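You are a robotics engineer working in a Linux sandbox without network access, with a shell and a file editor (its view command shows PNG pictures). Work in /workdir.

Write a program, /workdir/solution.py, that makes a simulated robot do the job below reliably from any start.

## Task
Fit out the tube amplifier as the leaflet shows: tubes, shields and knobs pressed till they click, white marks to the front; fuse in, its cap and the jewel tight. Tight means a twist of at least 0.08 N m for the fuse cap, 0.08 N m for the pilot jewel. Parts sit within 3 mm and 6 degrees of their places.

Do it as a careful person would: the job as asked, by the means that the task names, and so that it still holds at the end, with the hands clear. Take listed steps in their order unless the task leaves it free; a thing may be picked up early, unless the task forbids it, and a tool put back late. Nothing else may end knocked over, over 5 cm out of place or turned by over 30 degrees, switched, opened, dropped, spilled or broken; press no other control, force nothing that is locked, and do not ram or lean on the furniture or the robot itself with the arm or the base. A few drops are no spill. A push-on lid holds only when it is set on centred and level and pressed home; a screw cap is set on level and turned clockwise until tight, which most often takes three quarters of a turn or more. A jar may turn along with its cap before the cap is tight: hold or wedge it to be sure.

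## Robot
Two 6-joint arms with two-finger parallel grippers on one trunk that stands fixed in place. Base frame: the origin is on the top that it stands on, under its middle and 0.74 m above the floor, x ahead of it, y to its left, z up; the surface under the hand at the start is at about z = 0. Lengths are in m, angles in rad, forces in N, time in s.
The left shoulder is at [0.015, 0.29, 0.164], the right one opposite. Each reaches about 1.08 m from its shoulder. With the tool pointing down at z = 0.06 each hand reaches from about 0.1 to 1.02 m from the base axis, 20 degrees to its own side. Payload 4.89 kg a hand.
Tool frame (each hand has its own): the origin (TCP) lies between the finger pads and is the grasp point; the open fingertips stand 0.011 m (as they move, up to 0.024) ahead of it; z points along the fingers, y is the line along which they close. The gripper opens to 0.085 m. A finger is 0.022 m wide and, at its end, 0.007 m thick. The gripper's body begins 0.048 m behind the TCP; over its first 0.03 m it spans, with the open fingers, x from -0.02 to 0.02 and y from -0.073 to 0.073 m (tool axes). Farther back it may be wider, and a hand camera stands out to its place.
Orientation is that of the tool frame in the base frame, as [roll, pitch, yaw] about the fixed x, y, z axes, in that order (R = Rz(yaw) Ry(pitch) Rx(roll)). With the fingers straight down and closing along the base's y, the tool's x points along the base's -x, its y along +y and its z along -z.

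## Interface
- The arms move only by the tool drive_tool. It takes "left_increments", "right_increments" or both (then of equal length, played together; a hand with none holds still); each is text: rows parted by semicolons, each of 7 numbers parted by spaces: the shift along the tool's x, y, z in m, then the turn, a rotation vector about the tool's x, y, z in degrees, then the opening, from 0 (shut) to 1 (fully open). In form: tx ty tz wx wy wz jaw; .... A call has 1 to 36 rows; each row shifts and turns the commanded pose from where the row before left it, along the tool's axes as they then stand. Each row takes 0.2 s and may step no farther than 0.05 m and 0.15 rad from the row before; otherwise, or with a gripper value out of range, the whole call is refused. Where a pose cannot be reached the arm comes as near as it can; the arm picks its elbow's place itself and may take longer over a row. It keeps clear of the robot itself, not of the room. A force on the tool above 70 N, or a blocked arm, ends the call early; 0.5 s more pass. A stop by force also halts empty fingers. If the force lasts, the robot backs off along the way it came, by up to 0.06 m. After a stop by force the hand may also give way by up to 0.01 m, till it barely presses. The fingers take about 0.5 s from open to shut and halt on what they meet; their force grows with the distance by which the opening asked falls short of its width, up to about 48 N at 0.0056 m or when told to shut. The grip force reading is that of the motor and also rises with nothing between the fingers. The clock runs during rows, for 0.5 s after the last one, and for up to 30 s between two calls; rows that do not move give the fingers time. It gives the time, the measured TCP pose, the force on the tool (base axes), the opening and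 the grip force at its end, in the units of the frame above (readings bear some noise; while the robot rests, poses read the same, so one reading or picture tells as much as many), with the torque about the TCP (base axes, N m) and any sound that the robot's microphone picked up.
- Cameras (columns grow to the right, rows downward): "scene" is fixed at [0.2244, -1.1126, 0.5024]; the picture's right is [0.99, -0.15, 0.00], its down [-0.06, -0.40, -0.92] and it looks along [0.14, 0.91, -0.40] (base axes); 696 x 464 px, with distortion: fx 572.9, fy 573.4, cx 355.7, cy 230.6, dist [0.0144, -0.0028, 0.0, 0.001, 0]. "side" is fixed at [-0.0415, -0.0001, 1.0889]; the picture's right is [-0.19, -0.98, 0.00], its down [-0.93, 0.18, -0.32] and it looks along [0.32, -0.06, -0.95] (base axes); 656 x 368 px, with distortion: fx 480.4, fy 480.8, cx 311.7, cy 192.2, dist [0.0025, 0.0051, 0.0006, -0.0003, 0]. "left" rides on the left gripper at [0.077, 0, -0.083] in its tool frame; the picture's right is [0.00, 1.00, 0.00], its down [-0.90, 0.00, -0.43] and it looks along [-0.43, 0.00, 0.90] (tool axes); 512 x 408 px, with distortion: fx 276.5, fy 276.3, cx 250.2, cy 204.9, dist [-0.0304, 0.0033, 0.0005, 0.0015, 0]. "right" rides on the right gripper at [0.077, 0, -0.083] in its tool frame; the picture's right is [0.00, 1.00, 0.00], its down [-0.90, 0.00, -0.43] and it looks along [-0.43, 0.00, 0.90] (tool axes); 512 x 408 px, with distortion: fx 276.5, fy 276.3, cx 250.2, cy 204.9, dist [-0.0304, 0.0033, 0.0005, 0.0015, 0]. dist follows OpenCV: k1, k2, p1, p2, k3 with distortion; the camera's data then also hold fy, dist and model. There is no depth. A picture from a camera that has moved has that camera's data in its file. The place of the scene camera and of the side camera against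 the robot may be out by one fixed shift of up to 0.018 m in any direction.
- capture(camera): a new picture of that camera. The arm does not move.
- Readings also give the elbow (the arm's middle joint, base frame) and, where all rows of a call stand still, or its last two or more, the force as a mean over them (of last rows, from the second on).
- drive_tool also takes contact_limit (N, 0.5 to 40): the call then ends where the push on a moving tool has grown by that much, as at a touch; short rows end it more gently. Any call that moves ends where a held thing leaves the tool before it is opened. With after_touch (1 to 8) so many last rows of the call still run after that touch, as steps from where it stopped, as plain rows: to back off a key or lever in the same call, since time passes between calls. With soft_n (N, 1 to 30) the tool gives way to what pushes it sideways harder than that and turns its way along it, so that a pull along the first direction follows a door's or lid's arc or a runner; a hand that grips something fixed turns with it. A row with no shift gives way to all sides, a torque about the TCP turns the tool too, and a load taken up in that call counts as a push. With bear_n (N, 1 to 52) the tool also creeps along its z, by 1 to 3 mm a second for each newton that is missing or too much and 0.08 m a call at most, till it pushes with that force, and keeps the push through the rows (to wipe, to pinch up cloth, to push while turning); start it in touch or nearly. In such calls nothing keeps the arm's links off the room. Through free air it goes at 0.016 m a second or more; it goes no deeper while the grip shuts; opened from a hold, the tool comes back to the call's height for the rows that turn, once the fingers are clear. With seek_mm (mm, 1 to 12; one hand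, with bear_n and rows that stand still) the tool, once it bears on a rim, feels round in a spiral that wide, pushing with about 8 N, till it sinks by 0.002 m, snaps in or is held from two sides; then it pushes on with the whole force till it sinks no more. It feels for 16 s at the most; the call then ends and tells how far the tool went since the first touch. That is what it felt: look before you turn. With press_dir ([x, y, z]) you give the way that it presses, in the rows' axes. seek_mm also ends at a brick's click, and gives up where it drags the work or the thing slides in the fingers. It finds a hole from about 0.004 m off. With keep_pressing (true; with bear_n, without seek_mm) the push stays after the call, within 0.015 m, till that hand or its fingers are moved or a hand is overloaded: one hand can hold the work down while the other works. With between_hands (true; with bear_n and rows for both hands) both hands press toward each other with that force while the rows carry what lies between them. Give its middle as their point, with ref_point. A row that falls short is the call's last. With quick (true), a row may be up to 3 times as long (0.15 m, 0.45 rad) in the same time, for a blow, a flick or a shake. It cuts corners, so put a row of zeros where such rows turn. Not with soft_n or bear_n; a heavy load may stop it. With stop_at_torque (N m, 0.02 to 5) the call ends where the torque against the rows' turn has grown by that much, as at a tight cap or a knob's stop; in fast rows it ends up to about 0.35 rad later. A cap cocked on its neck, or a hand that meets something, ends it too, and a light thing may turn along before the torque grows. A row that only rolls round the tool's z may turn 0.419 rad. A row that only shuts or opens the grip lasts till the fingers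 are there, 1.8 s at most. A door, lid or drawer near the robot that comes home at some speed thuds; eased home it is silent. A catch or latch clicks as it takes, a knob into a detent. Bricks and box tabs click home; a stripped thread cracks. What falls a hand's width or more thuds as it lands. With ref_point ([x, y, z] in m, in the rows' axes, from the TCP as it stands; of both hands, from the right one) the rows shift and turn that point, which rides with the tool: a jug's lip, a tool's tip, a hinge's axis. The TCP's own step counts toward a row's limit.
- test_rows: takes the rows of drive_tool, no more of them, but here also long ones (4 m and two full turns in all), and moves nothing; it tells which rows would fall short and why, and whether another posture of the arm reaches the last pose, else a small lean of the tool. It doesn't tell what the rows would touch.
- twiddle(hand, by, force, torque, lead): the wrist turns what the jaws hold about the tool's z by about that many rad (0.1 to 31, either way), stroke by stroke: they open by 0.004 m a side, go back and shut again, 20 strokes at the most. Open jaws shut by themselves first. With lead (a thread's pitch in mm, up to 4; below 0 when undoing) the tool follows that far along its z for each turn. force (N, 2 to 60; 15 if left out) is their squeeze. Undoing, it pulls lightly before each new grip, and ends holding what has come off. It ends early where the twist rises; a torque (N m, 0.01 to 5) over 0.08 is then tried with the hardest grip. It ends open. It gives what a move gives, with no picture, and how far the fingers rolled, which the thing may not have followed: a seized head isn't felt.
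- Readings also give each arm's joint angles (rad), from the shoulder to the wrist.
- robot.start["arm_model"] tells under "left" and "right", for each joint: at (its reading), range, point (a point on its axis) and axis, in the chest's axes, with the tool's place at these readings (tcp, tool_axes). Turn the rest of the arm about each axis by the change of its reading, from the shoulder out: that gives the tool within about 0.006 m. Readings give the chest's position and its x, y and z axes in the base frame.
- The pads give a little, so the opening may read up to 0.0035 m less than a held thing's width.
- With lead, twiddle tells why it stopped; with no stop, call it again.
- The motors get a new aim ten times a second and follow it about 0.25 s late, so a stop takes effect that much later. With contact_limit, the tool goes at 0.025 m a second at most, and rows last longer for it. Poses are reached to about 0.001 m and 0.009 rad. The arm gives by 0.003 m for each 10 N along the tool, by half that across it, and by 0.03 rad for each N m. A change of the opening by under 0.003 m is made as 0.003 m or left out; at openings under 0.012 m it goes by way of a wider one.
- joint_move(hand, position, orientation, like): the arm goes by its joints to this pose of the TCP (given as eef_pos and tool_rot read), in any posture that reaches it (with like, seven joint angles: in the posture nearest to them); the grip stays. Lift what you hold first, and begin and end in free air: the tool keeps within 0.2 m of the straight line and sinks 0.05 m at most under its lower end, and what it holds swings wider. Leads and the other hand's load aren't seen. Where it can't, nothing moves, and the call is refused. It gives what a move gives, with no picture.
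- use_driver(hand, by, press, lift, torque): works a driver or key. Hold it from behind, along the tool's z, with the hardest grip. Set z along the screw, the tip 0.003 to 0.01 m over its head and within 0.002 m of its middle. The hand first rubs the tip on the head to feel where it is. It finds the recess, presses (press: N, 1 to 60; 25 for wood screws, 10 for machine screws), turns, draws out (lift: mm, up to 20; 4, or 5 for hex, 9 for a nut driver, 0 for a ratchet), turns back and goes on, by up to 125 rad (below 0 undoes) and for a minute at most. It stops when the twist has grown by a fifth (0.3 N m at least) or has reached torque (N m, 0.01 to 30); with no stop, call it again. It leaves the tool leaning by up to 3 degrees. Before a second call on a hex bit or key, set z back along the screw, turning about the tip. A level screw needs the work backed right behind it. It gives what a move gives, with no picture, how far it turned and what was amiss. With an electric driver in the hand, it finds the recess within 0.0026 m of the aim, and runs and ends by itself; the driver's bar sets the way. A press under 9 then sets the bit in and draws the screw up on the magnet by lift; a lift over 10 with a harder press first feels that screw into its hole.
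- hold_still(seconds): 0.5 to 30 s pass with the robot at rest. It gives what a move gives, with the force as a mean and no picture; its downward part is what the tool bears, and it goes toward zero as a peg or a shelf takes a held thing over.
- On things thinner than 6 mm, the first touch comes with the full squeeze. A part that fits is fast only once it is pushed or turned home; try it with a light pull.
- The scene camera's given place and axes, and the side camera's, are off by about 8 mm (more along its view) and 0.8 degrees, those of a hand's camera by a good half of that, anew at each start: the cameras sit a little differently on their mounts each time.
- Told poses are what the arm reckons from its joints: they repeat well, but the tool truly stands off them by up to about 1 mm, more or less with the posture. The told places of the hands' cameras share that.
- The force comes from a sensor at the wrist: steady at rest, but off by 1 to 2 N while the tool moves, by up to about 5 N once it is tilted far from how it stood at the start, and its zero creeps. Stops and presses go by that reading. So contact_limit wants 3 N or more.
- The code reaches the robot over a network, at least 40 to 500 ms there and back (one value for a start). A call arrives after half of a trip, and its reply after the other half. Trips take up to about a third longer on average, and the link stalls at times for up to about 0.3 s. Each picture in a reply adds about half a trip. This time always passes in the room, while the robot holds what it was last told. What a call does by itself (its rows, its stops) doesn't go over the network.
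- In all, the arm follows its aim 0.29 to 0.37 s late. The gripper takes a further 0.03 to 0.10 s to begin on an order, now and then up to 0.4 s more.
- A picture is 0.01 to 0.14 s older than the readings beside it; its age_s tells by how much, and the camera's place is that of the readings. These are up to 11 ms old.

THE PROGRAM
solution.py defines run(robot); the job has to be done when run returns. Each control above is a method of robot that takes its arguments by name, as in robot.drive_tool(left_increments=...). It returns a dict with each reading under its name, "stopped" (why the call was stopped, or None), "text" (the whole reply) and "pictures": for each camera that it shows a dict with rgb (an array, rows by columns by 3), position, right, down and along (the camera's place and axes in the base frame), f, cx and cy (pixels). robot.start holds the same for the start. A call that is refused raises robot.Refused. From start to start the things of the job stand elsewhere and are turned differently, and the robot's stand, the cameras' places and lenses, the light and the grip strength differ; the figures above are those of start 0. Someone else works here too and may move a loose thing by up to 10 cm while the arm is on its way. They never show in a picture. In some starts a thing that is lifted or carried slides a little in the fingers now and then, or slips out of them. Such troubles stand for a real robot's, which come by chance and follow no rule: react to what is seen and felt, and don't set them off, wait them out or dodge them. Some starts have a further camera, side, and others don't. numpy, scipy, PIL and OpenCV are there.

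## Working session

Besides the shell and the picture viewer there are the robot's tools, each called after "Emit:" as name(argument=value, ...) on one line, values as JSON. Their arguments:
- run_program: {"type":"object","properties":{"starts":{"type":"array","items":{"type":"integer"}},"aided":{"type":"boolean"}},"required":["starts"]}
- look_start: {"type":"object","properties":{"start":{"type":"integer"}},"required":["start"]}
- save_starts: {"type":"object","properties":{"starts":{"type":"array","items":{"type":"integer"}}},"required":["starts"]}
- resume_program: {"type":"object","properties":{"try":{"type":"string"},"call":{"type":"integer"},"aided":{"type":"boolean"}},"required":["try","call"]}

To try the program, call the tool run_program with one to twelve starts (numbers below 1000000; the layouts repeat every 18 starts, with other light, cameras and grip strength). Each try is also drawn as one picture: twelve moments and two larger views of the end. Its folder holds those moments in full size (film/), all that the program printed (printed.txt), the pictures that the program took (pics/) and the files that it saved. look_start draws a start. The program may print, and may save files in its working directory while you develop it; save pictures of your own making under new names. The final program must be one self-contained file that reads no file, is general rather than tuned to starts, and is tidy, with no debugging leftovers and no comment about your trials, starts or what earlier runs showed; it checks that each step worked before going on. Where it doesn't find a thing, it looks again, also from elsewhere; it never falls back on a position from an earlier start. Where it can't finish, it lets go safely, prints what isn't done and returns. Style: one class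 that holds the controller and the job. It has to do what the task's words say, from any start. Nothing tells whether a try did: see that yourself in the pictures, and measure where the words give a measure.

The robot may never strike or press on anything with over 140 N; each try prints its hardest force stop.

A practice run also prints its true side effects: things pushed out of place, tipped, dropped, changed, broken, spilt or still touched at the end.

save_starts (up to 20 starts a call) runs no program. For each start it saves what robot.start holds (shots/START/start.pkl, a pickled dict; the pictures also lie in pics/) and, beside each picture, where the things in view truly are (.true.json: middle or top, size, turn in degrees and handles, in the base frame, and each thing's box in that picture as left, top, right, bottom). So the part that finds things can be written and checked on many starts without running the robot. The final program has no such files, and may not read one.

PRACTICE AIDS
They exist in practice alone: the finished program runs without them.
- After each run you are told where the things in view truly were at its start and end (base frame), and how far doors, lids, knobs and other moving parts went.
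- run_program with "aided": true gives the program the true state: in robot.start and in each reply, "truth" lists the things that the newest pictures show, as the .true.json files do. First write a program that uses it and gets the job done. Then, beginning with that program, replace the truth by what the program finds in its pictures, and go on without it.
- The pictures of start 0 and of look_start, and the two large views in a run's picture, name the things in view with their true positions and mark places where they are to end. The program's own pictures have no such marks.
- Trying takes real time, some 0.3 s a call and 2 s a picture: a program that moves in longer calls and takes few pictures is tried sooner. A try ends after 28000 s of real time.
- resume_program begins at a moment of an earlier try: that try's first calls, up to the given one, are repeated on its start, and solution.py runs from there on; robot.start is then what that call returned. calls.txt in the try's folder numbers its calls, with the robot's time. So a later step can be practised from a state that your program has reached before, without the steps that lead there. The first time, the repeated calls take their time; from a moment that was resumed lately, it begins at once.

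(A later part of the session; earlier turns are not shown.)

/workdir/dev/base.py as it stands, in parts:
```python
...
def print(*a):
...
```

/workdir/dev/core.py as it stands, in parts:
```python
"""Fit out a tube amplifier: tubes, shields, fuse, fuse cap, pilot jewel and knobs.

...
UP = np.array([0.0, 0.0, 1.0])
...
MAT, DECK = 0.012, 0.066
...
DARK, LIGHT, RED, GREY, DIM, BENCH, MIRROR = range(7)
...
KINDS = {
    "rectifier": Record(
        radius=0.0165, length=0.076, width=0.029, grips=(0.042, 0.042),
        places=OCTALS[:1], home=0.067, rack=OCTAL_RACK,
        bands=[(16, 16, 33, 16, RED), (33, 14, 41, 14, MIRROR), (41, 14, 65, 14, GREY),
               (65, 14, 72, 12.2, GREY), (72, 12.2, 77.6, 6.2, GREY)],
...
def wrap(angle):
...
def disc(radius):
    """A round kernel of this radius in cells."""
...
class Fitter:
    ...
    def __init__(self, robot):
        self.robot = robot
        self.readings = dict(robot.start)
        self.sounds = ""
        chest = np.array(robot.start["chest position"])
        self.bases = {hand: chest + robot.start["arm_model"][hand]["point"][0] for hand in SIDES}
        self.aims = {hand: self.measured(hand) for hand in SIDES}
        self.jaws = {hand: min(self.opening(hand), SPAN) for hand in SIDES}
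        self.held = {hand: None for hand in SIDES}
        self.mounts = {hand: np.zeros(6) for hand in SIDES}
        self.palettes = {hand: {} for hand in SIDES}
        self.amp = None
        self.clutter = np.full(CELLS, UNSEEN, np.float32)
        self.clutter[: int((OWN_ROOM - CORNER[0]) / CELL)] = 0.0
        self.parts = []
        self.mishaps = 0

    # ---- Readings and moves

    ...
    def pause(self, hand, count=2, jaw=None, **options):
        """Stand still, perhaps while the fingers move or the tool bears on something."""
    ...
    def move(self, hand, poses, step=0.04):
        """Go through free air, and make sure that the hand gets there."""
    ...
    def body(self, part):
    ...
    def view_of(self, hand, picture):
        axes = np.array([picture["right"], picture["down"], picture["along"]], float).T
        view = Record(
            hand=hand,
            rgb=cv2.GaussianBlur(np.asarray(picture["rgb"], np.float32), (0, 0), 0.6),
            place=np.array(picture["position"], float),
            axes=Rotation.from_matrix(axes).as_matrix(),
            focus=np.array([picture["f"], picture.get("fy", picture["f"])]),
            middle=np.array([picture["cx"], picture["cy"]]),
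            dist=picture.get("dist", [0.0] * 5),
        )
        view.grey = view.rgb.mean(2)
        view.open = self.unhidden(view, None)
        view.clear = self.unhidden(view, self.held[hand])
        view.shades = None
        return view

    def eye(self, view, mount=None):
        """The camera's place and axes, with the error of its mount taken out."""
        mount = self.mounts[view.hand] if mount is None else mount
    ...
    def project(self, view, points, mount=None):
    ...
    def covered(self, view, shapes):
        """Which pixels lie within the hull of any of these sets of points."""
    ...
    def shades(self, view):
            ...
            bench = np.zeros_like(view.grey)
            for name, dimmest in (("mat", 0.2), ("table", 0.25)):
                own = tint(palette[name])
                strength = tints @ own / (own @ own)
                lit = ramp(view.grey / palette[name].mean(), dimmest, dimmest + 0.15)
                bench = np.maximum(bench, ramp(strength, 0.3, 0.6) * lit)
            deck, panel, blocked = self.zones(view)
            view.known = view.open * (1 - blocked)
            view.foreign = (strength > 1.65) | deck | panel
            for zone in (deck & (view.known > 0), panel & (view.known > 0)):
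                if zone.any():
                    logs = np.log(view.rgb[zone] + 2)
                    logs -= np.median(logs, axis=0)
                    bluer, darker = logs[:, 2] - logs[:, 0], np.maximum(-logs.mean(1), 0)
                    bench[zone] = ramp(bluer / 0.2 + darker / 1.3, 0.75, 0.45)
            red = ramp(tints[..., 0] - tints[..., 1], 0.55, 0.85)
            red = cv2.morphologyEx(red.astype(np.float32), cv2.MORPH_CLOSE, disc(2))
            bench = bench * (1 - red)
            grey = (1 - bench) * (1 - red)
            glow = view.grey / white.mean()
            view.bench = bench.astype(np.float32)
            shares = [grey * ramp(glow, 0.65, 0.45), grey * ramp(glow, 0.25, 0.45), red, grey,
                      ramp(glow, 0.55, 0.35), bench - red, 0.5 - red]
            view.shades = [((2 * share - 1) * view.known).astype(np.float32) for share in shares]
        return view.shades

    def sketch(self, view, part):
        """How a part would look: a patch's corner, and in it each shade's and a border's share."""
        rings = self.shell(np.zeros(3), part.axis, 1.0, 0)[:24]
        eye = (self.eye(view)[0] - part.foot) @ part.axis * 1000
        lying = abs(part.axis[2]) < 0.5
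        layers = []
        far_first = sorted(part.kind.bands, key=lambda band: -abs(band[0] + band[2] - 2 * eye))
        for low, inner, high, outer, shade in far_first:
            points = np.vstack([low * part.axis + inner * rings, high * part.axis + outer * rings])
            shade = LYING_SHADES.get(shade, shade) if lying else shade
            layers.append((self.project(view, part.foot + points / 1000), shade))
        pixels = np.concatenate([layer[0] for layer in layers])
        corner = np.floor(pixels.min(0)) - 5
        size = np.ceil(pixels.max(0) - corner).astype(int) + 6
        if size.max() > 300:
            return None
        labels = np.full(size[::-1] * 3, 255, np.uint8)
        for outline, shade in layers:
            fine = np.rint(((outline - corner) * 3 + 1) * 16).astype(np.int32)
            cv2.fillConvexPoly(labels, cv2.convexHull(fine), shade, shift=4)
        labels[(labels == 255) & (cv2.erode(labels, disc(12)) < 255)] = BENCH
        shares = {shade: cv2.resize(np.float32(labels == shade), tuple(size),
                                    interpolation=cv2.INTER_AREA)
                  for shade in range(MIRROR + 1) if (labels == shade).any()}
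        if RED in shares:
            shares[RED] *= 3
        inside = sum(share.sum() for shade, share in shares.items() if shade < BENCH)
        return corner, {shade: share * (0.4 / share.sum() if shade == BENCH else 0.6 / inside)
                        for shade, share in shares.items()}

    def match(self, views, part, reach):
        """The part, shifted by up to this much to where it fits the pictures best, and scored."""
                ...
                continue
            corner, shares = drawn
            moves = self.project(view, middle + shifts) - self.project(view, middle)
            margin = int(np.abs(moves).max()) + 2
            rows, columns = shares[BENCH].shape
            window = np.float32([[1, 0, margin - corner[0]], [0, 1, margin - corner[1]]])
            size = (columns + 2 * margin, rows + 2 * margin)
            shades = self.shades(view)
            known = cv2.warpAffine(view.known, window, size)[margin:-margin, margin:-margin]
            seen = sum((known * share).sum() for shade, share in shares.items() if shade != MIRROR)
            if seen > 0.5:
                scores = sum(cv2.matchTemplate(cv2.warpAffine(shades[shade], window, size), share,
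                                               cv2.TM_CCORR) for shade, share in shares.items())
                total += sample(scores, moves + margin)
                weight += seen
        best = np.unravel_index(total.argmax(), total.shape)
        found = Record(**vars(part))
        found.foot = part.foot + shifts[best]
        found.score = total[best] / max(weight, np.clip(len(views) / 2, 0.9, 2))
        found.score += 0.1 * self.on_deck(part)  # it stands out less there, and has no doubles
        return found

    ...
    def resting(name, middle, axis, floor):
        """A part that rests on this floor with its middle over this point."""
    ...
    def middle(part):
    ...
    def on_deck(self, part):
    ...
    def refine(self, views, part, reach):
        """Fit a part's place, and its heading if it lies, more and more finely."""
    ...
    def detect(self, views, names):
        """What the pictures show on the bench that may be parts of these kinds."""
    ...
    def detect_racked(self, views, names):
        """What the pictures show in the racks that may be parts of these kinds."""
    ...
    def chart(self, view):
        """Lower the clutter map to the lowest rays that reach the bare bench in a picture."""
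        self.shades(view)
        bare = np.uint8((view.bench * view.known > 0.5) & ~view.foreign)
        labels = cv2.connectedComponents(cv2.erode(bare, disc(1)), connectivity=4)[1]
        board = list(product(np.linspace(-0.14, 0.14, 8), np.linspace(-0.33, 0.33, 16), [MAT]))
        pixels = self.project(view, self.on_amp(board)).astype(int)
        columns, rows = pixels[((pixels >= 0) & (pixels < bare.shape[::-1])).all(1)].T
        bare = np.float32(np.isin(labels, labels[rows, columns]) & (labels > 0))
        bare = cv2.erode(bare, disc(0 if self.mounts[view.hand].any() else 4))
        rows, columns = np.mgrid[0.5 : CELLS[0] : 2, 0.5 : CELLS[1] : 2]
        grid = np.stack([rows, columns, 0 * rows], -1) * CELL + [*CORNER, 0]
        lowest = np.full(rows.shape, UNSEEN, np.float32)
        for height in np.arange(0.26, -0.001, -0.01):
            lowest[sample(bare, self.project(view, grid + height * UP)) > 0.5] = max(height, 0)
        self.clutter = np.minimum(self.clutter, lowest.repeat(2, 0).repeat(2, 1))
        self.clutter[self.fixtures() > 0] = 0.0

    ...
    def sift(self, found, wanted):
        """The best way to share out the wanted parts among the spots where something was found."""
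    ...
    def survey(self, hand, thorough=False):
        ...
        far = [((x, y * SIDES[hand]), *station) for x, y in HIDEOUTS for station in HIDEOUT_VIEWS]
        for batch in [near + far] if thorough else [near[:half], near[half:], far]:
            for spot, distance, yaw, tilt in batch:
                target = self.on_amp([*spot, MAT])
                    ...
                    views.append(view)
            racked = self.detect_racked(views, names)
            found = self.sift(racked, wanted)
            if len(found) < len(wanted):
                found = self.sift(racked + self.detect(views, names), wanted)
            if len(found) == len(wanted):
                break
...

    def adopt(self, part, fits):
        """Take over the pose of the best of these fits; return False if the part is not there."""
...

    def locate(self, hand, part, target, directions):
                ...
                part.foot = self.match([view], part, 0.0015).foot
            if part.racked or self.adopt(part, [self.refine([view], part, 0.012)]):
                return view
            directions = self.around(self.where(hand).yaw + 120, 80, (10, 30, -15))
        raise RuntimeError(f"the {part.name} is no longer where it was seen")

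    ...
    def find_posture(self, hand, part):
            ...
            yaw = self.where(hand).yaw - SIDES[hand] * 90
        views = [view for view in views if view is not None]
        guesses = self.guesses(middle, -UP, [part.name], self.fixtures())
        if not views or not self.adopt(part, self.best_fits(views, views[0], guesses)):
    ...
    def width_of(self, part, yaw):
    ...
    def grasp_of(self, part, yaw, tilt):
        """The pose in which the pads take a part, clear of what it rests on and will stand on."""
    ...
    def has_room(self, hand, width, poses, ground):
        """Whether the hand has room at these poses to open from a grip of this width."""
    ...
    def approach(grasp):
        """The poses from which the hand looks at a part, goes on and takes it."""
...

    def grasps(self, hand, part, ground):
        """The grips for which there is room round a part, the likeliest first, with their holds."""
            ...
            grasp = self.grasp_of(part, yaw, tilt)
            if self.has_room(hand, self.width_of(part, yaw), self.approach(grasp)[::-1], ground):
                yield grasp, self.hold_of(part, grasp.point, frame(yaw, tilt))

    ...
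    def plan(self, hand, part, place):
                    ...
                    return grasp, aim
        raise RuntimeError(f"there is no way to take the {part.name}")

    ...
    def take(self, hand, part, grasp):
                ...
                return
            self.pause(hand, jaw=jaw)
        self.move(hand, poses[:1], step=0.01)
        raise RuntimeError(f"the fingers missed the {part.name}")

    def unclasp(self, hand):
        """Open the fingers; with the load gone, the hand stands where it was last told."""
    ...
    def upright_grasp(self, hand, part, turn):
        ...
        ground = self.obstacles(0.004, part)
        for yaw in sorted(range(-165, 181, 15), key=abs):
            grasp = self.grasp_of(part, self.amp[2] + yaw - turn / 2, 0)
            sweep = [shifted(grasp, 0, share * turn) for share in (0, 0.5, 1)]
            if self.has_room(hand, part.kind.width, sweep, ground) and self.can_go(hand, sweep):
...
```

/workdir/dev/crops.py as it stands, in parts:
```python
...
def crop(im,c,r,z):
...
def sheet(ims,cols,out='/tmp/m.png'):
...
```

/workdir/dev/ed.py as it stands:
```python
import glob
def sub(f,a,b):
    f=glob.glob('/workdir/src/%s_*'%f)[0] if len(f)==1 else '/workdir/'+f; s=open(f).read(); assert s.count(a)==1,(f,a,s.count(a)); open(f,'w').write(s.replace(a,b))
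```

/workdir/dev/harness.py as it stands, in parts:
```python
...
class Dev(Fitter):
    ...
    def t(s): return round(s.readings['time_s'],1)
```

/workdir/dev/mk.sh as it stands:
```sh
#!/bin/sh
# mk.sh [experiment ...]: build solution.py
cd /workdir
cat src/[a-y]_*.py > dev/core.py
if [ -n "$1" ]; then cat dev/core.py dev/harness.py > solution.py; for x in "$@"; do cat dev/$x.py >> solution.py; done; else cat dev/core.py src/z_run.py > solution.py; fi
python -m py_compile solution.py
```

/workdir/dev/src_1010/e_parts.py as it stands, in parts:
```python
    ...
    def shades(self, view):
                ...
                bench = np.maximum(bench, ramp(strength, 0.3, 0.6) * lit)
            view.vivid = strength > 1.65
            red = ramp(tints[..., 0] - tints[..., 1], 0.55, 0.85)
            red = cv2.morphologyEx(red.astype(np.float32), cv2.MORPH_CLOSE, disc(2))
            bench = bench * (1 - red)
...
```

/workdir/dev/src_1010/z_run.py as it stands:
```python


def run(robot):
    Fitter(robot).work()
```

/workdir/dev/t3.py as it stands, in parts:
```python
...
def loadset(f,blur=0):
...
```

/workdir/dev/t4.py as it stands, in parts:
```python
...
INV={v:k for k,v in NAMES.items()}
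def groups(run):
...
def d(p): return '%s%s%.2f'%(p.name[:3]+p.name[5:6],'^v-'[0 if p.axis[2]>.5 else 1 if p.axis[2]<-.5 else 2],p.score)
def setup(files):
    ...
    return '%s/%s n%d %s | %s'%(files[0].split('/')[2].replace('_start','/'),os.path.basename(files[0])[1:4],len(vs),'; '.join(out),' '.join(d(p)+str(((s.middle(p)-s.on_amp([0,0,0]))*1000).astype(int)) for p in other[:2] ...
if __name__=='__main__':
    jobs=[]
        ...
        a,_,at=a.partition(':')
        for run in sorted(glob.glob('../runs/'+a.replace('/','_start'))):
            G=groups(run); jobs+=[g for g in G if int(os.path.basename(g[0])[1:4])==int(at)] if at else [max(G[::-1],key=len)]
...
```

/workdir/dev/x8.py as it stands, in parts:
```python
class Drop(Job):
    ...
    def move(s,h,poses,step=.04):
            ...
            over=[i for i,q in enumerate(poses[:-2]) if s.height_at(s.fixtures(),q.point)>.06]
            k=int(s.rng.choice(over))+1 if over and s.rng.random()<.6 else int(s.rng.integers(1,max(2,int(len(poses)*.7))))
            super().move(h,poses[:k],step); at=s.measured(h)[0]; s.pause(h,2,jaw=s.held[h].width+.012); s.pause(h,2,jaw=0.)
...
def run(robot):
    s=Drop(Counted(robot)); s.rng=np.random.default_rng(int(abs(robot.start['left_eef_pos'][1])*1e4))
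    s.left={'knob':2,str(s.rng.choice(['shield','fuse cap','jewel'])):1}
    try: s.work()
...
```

View /tmp/m.png

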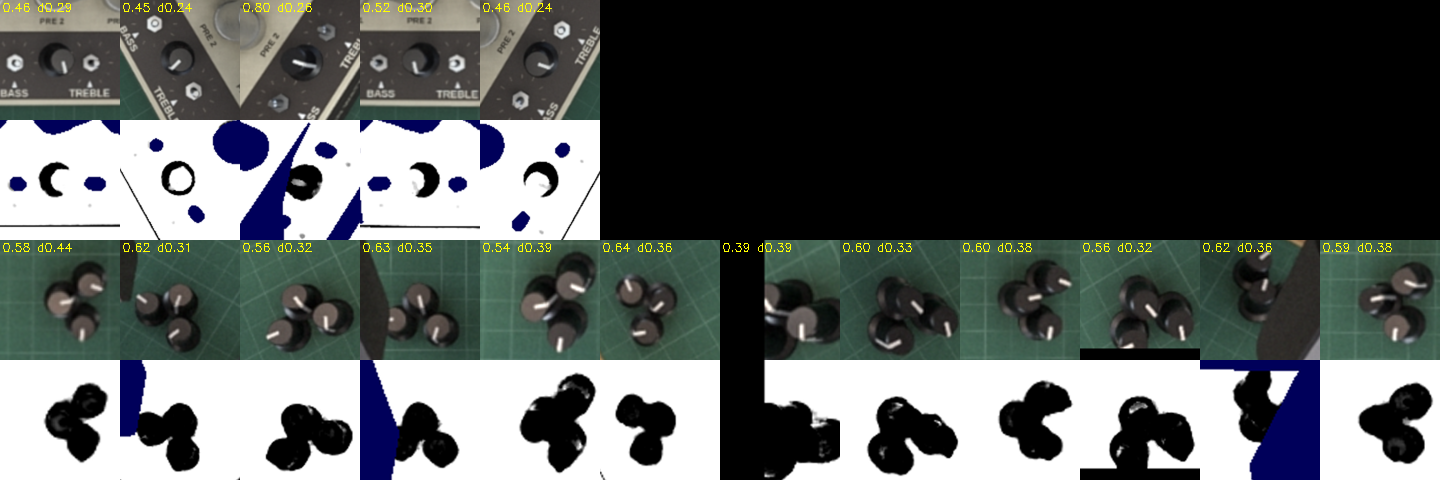

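```bash
cd /workdir/dev; grep -B7 "left the tool" ../runs/041_start149/log.txt ../runs/041_start151/log.txt -h | cut -c1-150 | grep -v TROUBLE | tail -18; cat > a.py <<'EOF'
from ed import sub
sub('e','0.1 * self.on_deck(part)','0.2 * self.on_deck(part)')
sub('e','''    def sketch(self''','''    def apart_from(self, view, parts):
        """The same picture, in which these parts count as unseen."""
        shades = self.shades(view)
        free = 1 - cv2.dilate(self.covered(view, [self.body(part) for part in parts]), disc(1))
        rest = Record(**vars(view))
        rest.known, rest.shades = view.known * free, [shade * free for shade in shades]
        return rest

    def sketch(self''')
sub('f','''            racked = self.detect_racked(views, names)
            found = self.sift(racked, wanted)
            if len(found) < len(wanted):
                found = self.sift(racked + self.detect(views, names), wanted)
''','''            fits = self.detect_racked(views, names)
            found = self.sift(fits, wanted)
            for _ in range(2):
                if len(found) < len(wanted):
                    fits += self.detect([self.apart_from(view, found) for view in views], names)
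                    found = self.sift(fits, wanted)
''')
sub('f','''    def adopt(self''','''    def isolated(self, view, part):
        """A picture without the other loose parts."""
        others = [other for other in self.parts if other is not part and other.place is None]
        return self.apart_from(view, others)

    def adopt(self''')
sub('f','''            if part.racked or self.adopt(part, [self.refine([view], part, 0.012)]):
                return view
''','''                return view
            if self.adopt(part, [self.refine([self.isolated(view, part)], part, 0.012)]):
                return view
''')
sub('f','''        views = [view for view in views if view is not None]
        guesses''','''        views = [self.isolated(view, part) for view in views if view is not None]
        guesses''')
sub('a','''        self.mishaps = 0

''','''        self.bumps = []
        self.mishaps = 0

''')
sub('g','''    def grasps(self''','''    def bumped(self, grasp):
        """Whether the fingers have met something on their way to much the same grip."""
        return any(np.linalg.norm(grasp.point - bump.point) < 0.004 and grasp.tilt == bump.tilt
                   and abs(wrap(2 * (grasp.yaw - bump.yaw))) < 70 for bump in self.bumps)

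    def grasps(self''')
sub('g','''            if self.has_room(hand, self.width_of(part, yaw), self.approach(grasp)[::-1], ground):
                yield''','''            poses, width = self.approach(grasp)[::-1], self.width_of(part, yaw)
            if not self.bumped(grasp) and self.has_room(hand, width, poses, ground):
                yield''')
sub('g','''        raise RuntimeError(f"there is no way to take''','''        self.bumps = []
        raise RuntimeError(f"there is no way to take''')
sub('h','''            self.pause(hand, jaw=jaw)
        self.move(hand, poses[:1], step=0.01)
''','''            self.pause(hand, jaw=jaw)
        else:
            self.bumps.append(grasp)
        self.move(hand, poses[:1], step=0.01)
''')
sub('h','''        for yaw in sorted(range(-165, 181, 15), key=abs):
            grasp = self.grasp_of(part, self.amp[2] + yaw - turn / 2, 0)
''','''        yaws = sorted(range(-165, 181, 15), key=abs)
        grasps = [self.grasp_of(part, self.amp[2] + yaw - turn / 2, 0) for yaw in yaws]
        for grasp in sorted(grasps, key=self.bumped):
''')
EOF
python a.py && sh mk.sh; awk 'length>100' ../src/*.py
cat > p.py <<'EOF'
from t4 import *
import time
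def two(job):
    r,at=job
    g=[g for g in groups('../runs/'+r.replace('/','_start')) if int(os.path.basename(g[0])[1:4])<=at<=int(os.path.basename(g[-1])[1:4])][0]
    s,vs,names,T=setup(g); fitted=[p.name for p in s.parts]; wanted=[n for n in names for _ in KINDS[n].places[fitted.count(n):]]; out=[]
    for n in (3,7,len(vs)):
        views=vs[:n]; fits=[]; found=[]; c=time.process_time()
        for k in range(2):
            if len(found)<len(wanted): fits+=s.detect([s.apart_from(v,found) for v in views],names); found=s.sift(fits,wanted)
        err=lambda p:min((np.linalg.norm(s.middle(p)-t['centre']) for t in T if INV[t['name']]==p.name),default=1)*1000
        out.append('   n%d %d/%d cpu%.0f '%(n,len(found),len(wanted),time.process_time()-c)+' '.join(d(p)+'/%.0f'%err(p) for p in found))
        if len(found)==len(wanted) or n>=len(vs): break
    return '%s:%d\n'%job+'\n'.join(out)
if __name__=='__main__':
    for l in Pool(2).imap(two,[(a.split(':')[0],int(a.split(':')[1])) for a in sys.argv[1:]]): print(l,flush=True)
EOF
timeout 550 python p.py 041/142:101 041/148:97 041/147:100 037/113:187 037/141:242
```

```text
1219.7 #763  set down [ 429.4 -296.    43.1] y0 t14
1227.8 #766    feel True [0.6 0.2 5.9] F [-1.1 -0.7 -0.7]
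1244.1 #778    mark v116 exam -91.1/0.52 | truth d[-0.6  0.8 -0.5] mark -92 T0
1244.1 #778  examined knob foot[ 426. -296.   12.] ax[0. 0. 1.] mark -91.1 sc 0.83 | truth d[-1.  -0.  -0.5] mark -92 T0
1244.1 #780  plan knob (-0.06, -0.031) [ 426.  -296.    41.3] y89 t0 home cpu 0.4 calls 2
1249.0 #783    seen knob foot[ 426.4 -296.    12. ] ax[0. 0. 1.] mark -91.1 sc 0.82 | truth d[-0.6 -0.  -0.5] mark -92 T0
1249.0 #783    mark v117 pick -91.6/0.54 | truth d[-0.6 -0.  -0.5] mark -92 T0
1260.2 #790     {} [ 425.5 -296.2   72.1] y89.0 F [-0.7 -0.7 -1.9] Tz 0.02 e held thing left the tool; the commanded pose is now the measured one 
--
3071.6 #1644 DONE knob
3071.6 #1644 FIT knob foot[ 309.9 -301.1   12. ] ax[0. 0. 1.] mark None sc 0.79 (-0.06, -0.093)
3077.2 #1647    mark v327 exam 126.4/0.45 | truth d[-0.1 -1.1 -0.5] mark 130 T0
3077.2 #1647  examined knob foot[ 309.9 -301.1   12. ] ax[0. 0. 1.] mark 126.4 sc 0.83 | truth d[-0.1 -1.1 -0.5] mark 130 T0
3077.2 #1649  plan knob (-0.06, -0.093) [ 309.9 -301.1   41.3] y-54 t0 home cpu 0.4 calls 2
3084.0 #1653    seen knob foot[ 310.3 -300.7   12. ] ax[0. 0. 1.] mark 126.4 sc 0.85 | truth d[ 0.3 -0.7 -0.5] mark 130 T0
3084.0 #1653    mark v328 pick 130.1/0.51 | truth d[ 0.3 -0.7 -0.5] mark 130 T0
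3096.7 #1660     {} [ 309.8 -300.4   71.4] y-53.4 F [-0.7  1.  -1.3] Tz -0.1 e held thing left the tool; the commanded pose is now the measured one CL
041/142:101
   n3 3/4 cpu4 kno^0.76/2 kno^0.75/1 kno^0.71/2
   n7 3/4 cpu8 kno^0.76/2 kno^0.75/1 kno^0.72/2
   n29 4/4 cpu49 kno^0.74/1 kno^0.74/2 kno^0.74/1 kno^0.64/1
041/148:97
   n3 4/4 cpu4 kno^0.80/1 kno^0.78/2 kno^0.69/1 kno^0.67/1
041/147:100
   n3 7/8 cpu19 shid^0.90/1 jew^0.84/1 kno^0.76/1 kno^0.74/1 fusc^0.73/3 shid-0.70/3 kno^0.69/1
   n7 8/8 cpu45 shid^0.91/1 kno^0.86/1 jew^0.82/1 kno^0.76/1 kno^0.75/1 fusc^0.70/3 shid-0.69/2 kno^0.69/1
037/113:187
   n3 4/5 cpu6 shid^0.94/1 shid^0.89/1 shid^0.82/1 knov0.74/2
   n7 4/5 cpu14 shid^0.93/1 shid^0.90/1 shid^0.83/1 knov0.74/2
   n24 5/5 cpu66 shid^0.92/1 shid^0.91/1 shid^0.84/1 kno^0.78/2 knov0.67/1
037/141:242
   n3 6/8 cpu9 shid-0.83/2 kno^0.80/6 kno^0.76/1 shid^0.74/1 shid-0.71/4 fusc^0.48/1
   n7 6/8 cpu32 kno^0.97/5 shid-0.81/2 fusc^0.75/1 kno^0.74/1 shid^0.68/1 shid-0.67/3
   n22 4/8 cpu192 kno^1.03/2 kno^0.86/2 shid-0.75/2 kno^0.70/1
```

```bash
cd /workdir/dev; cat > a.py <<'EOF'
from ed import sub
sub('e','''            view.foreign = (strength > 1.65) | deck | panel
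''','''            view.vivid = strength > 1.65
            view.deck = cv2.dilate(np.float32(deck | panel), disc(1))
''')
sub('e','''            view.shades = [((2 * share - 1) * view.known).astype(np.float32) for share in shares]
''','''            view.shades = [np.float32(2 * share - 1) for share in shares]
''')
sub('e','''        shades = self.shades(view)
        free = 1 - cv2.dilate(self.covered(view, [self.body(part) for part in parts]), disc(1))
        rest = Record(**vars(view))
        rest.known, rest.shades = view.known * free, [shade * free for shade in shades]
        return rest
''','''        self.shades(view)
        taken = cv2.dilate(self.covered(view, [self.body(part) for part in parts]), disc(1))
        return Record(**{**vars(view), "known": view.known * (1 - taken)})
''')
sub('e','''            known = cv2.warpAffine(view.known, window, size)[margin:-margin, margin:-margin]
            seen = sum((known * share).sum() for shade, share in shares.items() if shade != MIRROR)
            if seen > 0.5:
                scores = sum(cv2.matchTemplate(cv2.warpAffine(shades[shade], window, size), share,
                                               cv2.TM_CCORR) for shade, share in shares.items())
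''','''            known = cv2.warpAffine(view.known, window, size)
            if not self.on_deck(part):
                known *= 1 - cv2.warpAffine(view.deck, window, size)
            inner = known[margin:-margin, margin:-margin]
            seen = sum((inner * share).sum() for shade, share in shares.items() if shade != MIRROR)
            if seen > 0.5:
                patches = {shade: known * cv2.warpAffine(shades[shade], window, size)
                           for shade in shares}
                scores = sum(cv2.matchTemplate(patches[shade], share, cv2.TM_CCORR)
                             for shade, share in shares.items())
''')
sub('f','''(view.bench * view.known > 0.5) & ~view.foreign)''','''(view.bench * view.known * (1 - view.deck) > 0.5) & ~view.vivid)''')
EOF
python a.py && sh mk.sh; awk 'length>100' ../src/*.py; timeout 570 python p.py 037/141:242 037/124:248 041/142:101 037/140:329 041/148:97
```

```text
037/141:242
   n3 6/8 cpu9 shid-0.83/2 kno^0.80/6 kno^0.76/1 shid^0.74/1 shid-0.71/4 fusc^0.48/1
   n7 6/8 cpu31 kno^0.97/5 shid-0.81/2 fusc^0.75/1 kno^0.74/1 shid^0.68/1 shid-0.67/3
   n22 4/8 cpu171 kno^1.03/2 kno^0.86/2 shid-0.75/2 kno^0.70/1
037/124:248
   n3 5/8 cpu12 shid^0.94/1 kno^0.79/2 shid^0.78/1 fusc-0.78/2 shid^0.67/1
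   n7 6/8 cpu33 shid^0.91/1 kno^0.78/2 shid^0.76/1 shid^0.72/2 fusc-0.71/2 jew^0.64/1
   n23 7/8 cpu159 shid^0.88/1 kno^0.82/1 kno^0.75/1 shid^0.72/1 shid^0.69/1 jew^0.64/1 fusc-0.61/2
041/142:101
   n3 3/4 cpu4 kno^0.76/2 kno^0.75/1 kno^0.71/2
   n7 3/4 cpu7 kno^0.76/2 kno^0.75/1 kno^0.72/2
   n29 4/4 cpu52 kno^0.74/1 kno^0.74/2 kno^0.74/1 kno^0.64/1
037/140:329
   n3 6/6 cpu5 shid^0.90/1 kno^0.83/1 shid-0.73/2 shid^0.71/1 kno^0.63/3 fusc^0.58/2
041/148:97
   n3 4/4 cpu4 kno^0.80/1 kno^0.78/2 kno^0.69/1 kno^0.67/1
```

```bash
cd /workdir/dev; cp p.py t11.py; cat > p.py <<'EOF'
from t4 import *
ims=[]
g=[g for g in groups('../runs/037_start141') if int(os.path.basename(g[0])[1:4])==242][0]
s,vs,names,T=setup(g)
for name in ('fuse cap',):
    t=[t for t in T if INV[t['name']]==name and t['tilt']<5][0]; part=s.resting(name,np.array(t['centre']),UP,MAT); k=0
    print(name,'all',s.match(vs,part,.002).score)
    for v in vs:
        f=s.match([v],part,.002); m=s.middle(part); c=s.project(v,m)
        if f.score!=0 and k<24:
            dist=np.linalg.norm(s.eye(v)[0]-m); R=int(.06/dist*276); k+=1
            b=np.dstack([v.bench*255]*3); b[v.known*(1-v.deck)<.5]=(90,0,0)
            two=[cv2.resize(crop(np.uint8(x),c,R,3),(120,120),interpolation=cv2.INTER_AREA) for x in (v.raw[...,::-1].copy(),b)]
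            cv2.putText(two[0],'%.2f d%.2f'%(f.score,dist),(2,11),0,.4,(0,255,255)); ims.append(np.vstack(two))
sheet(ims,12)
EOF
rm -f /tmp/m.png; timeout 300 python p.py
```

```text
fuse cap all 0.304843761830137
```

View /tmp/m.png

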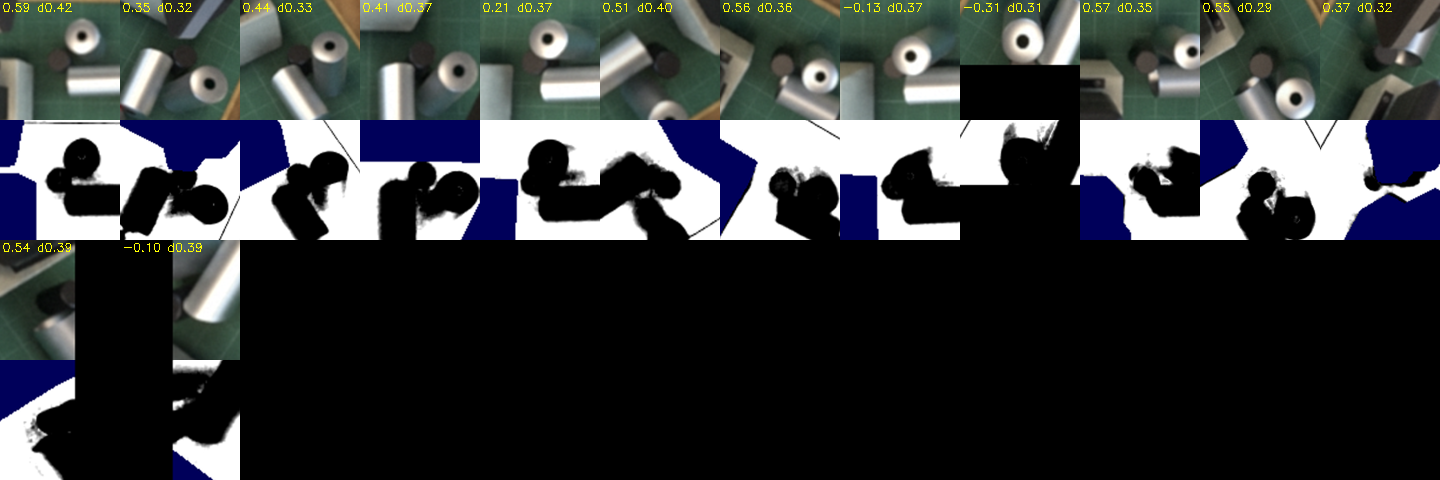

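```bash
cd /workdir/dev; cat > a.py <<'EOF'
from ed import sub
sub('f','''            fits = self.detect_racked(views, names)
            found = self.sift(fits, wanted)
            for _ in range(2):
                if len(found) < len(wanted):
                    fits += self.detect([self.apart_from(view, found) for view in views], names)
                    found = self.sift(fits, wanted)
            if len(found) == len(wanted):
                break
''','''            found, complete = self.search(views, wanted, fits)
            if complete:
                break
''')
sub('f','''        names = sorted(set(wanted))
        views, found = [], []
''','''        views, fits = [], []
''')
sub('f','''part.name not in names]''','''part.name not in wanted]''')
sub('f','''    def survey(self''','''    def search(self, views, wanted, fits):
        """Add to the fits what shows beside the finds; return these, and whether they will do."""
        names = sorted(set(wanted))
        racked, count = self.detect_racked(views, names), -1
        while True:
            found = self.sift(racked + fits, wanted)
            complete = sum(part.score > part.kind.scores[0] + 0.04 for part in found) == len(wanted)
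            if complete or len(found) <= count:
                return found, complete
            count = len(found)
            fits += self.detect([self.apart_from(view, found) for view in views], names)

    def survey(self''')
EOF
python a.py && sh mk.sh; awk 'length>100' ../src/*.py; python - <<'EOF'
s=open('/workdir/dev/t11.py').read()
s=s.replace("out=[]\n","out=[]; fits=[]\n").replace("views=vs[:n]; fits=[]; found=[];","views=vs[:n];")
a=s.index("        for k in range(2):"); b=s.index("        err=")
s=s[:a]+"        found,ok=s.search(views,wanted,fits)\n"+s[b:]
s=s.replace("if len(found)==len(wanted) or","if ok or")
open('/workdir/dev/t11.py','w').write(s)
EOF
timeout 570 python t11.py 037/141:242 037/124:248 041/142:101 037/140:329 041/147:100 037/130:220
```

```text
037/141:242
   n3 6/8 cpu10 shid-0.83/2 jew-0.77/161 kno^0.76/1 shid^0.74/1 fusc^0.72/1 shid-0.71/4
   n7 6/8 cpu4 shid-0.83/2 jew-0.77/161 kno^0.76/1 shid^0.74/1 fusc^0.72/1 shid-0.71/4
   n22 7/8 cpu49 kno^1.03/2 shid-0.83/2 jew-0.77/161 kno^0.76/1 shid^0.74/1 fusc^0.72/1 shid-0.71/4
037/124:248
   n3 5/8 cpu11 shid^0.94/1 kno^0.79/2 shid^0.78/1 fusc-0.78/2 shid^0.67/1
   n7 7/8 cpu16 shid^0.94/1 kno^0.79/2 shid^0.78/1 kno^0.74/40 shid^0.67/1 jew^0.63/1 fusc-0.51/48
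   n23 8/8 cpu58 shid^0.94/1 kno^0.81/1 kno^0.79/2 shid^0.78/1 kno^0.74/40 shid^0.67/1 jew^0.63/1 fusc-0.51/48
041/142:101
   n3 3/4 cpu4 kno^0.76/2 kno^0.75/1 kno^0.71/2
   n7 3/4 cpu3 kno^0.76/2 kno^0.75/1 kno^0.71/2
   n29 4/4 cpu31 kno^0.76/2 kno^0.75/1 kno^0.71/2 kno^0.64/1
037/140:329
   n3 6/6 cpu8 shid^0.90/1 kno^0.83/1 shid-0.73/2 shid^0.72/1 kno^0.62/3 fusc^0.58/2
   n7 6/6 cpu6 shid^0.90/1 kno^0.83/1 shid-0.73/2 shid^0.72/1 kno^0.62/3 fusc^0.58/2
   n24 6/6 cpu32 shid^0.90/1 kno^0.83/1 shid-0.73/2 shid^0.72/1 kno^0.62/3 fusc^0.58/2
041/147:100
   n3 7/8 cpu14 shid^0.90/1 jew^0.83/1 kno^0.76/1 kno^0.74/1 fusc^0.73/3 shid-0.70/3 kno^0.69/1
   n7 8/8 cpu13 shid^0.90/1 kno^0.83/1 jew^0.83/1 kno^0.76/1 kno^0.74/1 fusc^0.73/3 shid-0.70/3 kno^0.69/1
037/130:220
   n3 5/6 cpu3 kno^0.97/1 shid^0.92/2 shid^0.89/1 shid^0.86/1 kno^0.84/1
   n7 6/6 cpu4 kno^0.97/1 shid^0.92/2 shid^0.89/1 shid^0.86/1 kno^0.84/1 fusc^0.55/1
```

```bash
cd /workdir/dev; cat > a.py <<'EOF'
from ed import sub
sub('e','''        found.score += 0.2 * self.on_deck(part)  # it stands out less there, and has no doubles
''','''        if part.name == "knob" and self.on_deck(part):
            found.score += 0.2  # its top can look just like the panel
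''')
EOF
python a.py && sh mk.sh; cat > t12.py <<'EOF'
"""t12.py [pattern]: search() on the first surveys"""
from t3 import *
W=['shield']*3+['fuse cap','jewel']+['knob']*4
def go(f):
    s,vs,T=loadset(f); fits=[]; out=[]
    for n in sorted({min(3,len(vs)),len(vs)}):
        found,ok=s.search(vs[:n],W,fits)
        if ok: break
    err=lambda p:min((np.linalg.norm((s.middle(p)-t['centre'])[:2]) for t in T if INV[t['name']]==p.name),default=1)*1000
    deck=max([(p.score-p.kind.scores[0],p.name) for p in fits if s.on_deck(p)],default=(-1,''))
    bad=['%s %.2f/%.0f'%(p.name,p.score,err(p)) for p in found if err(p)>6]
    return f[5:-4],n,len(found),ok,bad,deck
if __name__=='__main__':
    fs=[f for a in sys.argv[1:] or ['*'] for f in sorted(glob.glob('sets/%s.pkl'%a))]
    res=Pool(2).map(go,fs,1); print(len(res),'sets; worst deck',sorted((round(float(r[5][0]),2),r[5][1],r[0]) for r in res)[-4:])
    for r in res:
        if r[1]>3 or not r[3] or r[4]: print(r[:5])
EOF
(time timeout 575 python t12.py) 2>&1 | tail -30
```

```text
80 sets; worst deck [(-1.0, '', '038_210'), (-1.0, '', '038_211'), (-0.47, 'shield', '035_105'), (-0.4, 'knob', '027_7')]
('038_200', 3, 9, np.True_, ['shield 0.81/10'])
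('038_204', 3, 9, np.True_, ['shield 0.83/10'])
('038_207', 3, 9, np.True_, ['shield 0.83/12'])
('038_210', 3, 9, np.True_, ['shield 0.80/12'])
('038_211', 3, 9, np.True_, ['shield 0.86/11'])

real	5m21.465s
user	10m22.718s
sys	0m2.451s
```

```bash
cd /workdir/dev
sed -i "s/if over and s.rng.random()<.6 else/if over and s.rng.random()<.0 else/; s/s.left={'knob':2,/s.left={'knob':2,/" x8.py; sh mk.sh x3 x8
```

```text
(no output)
```

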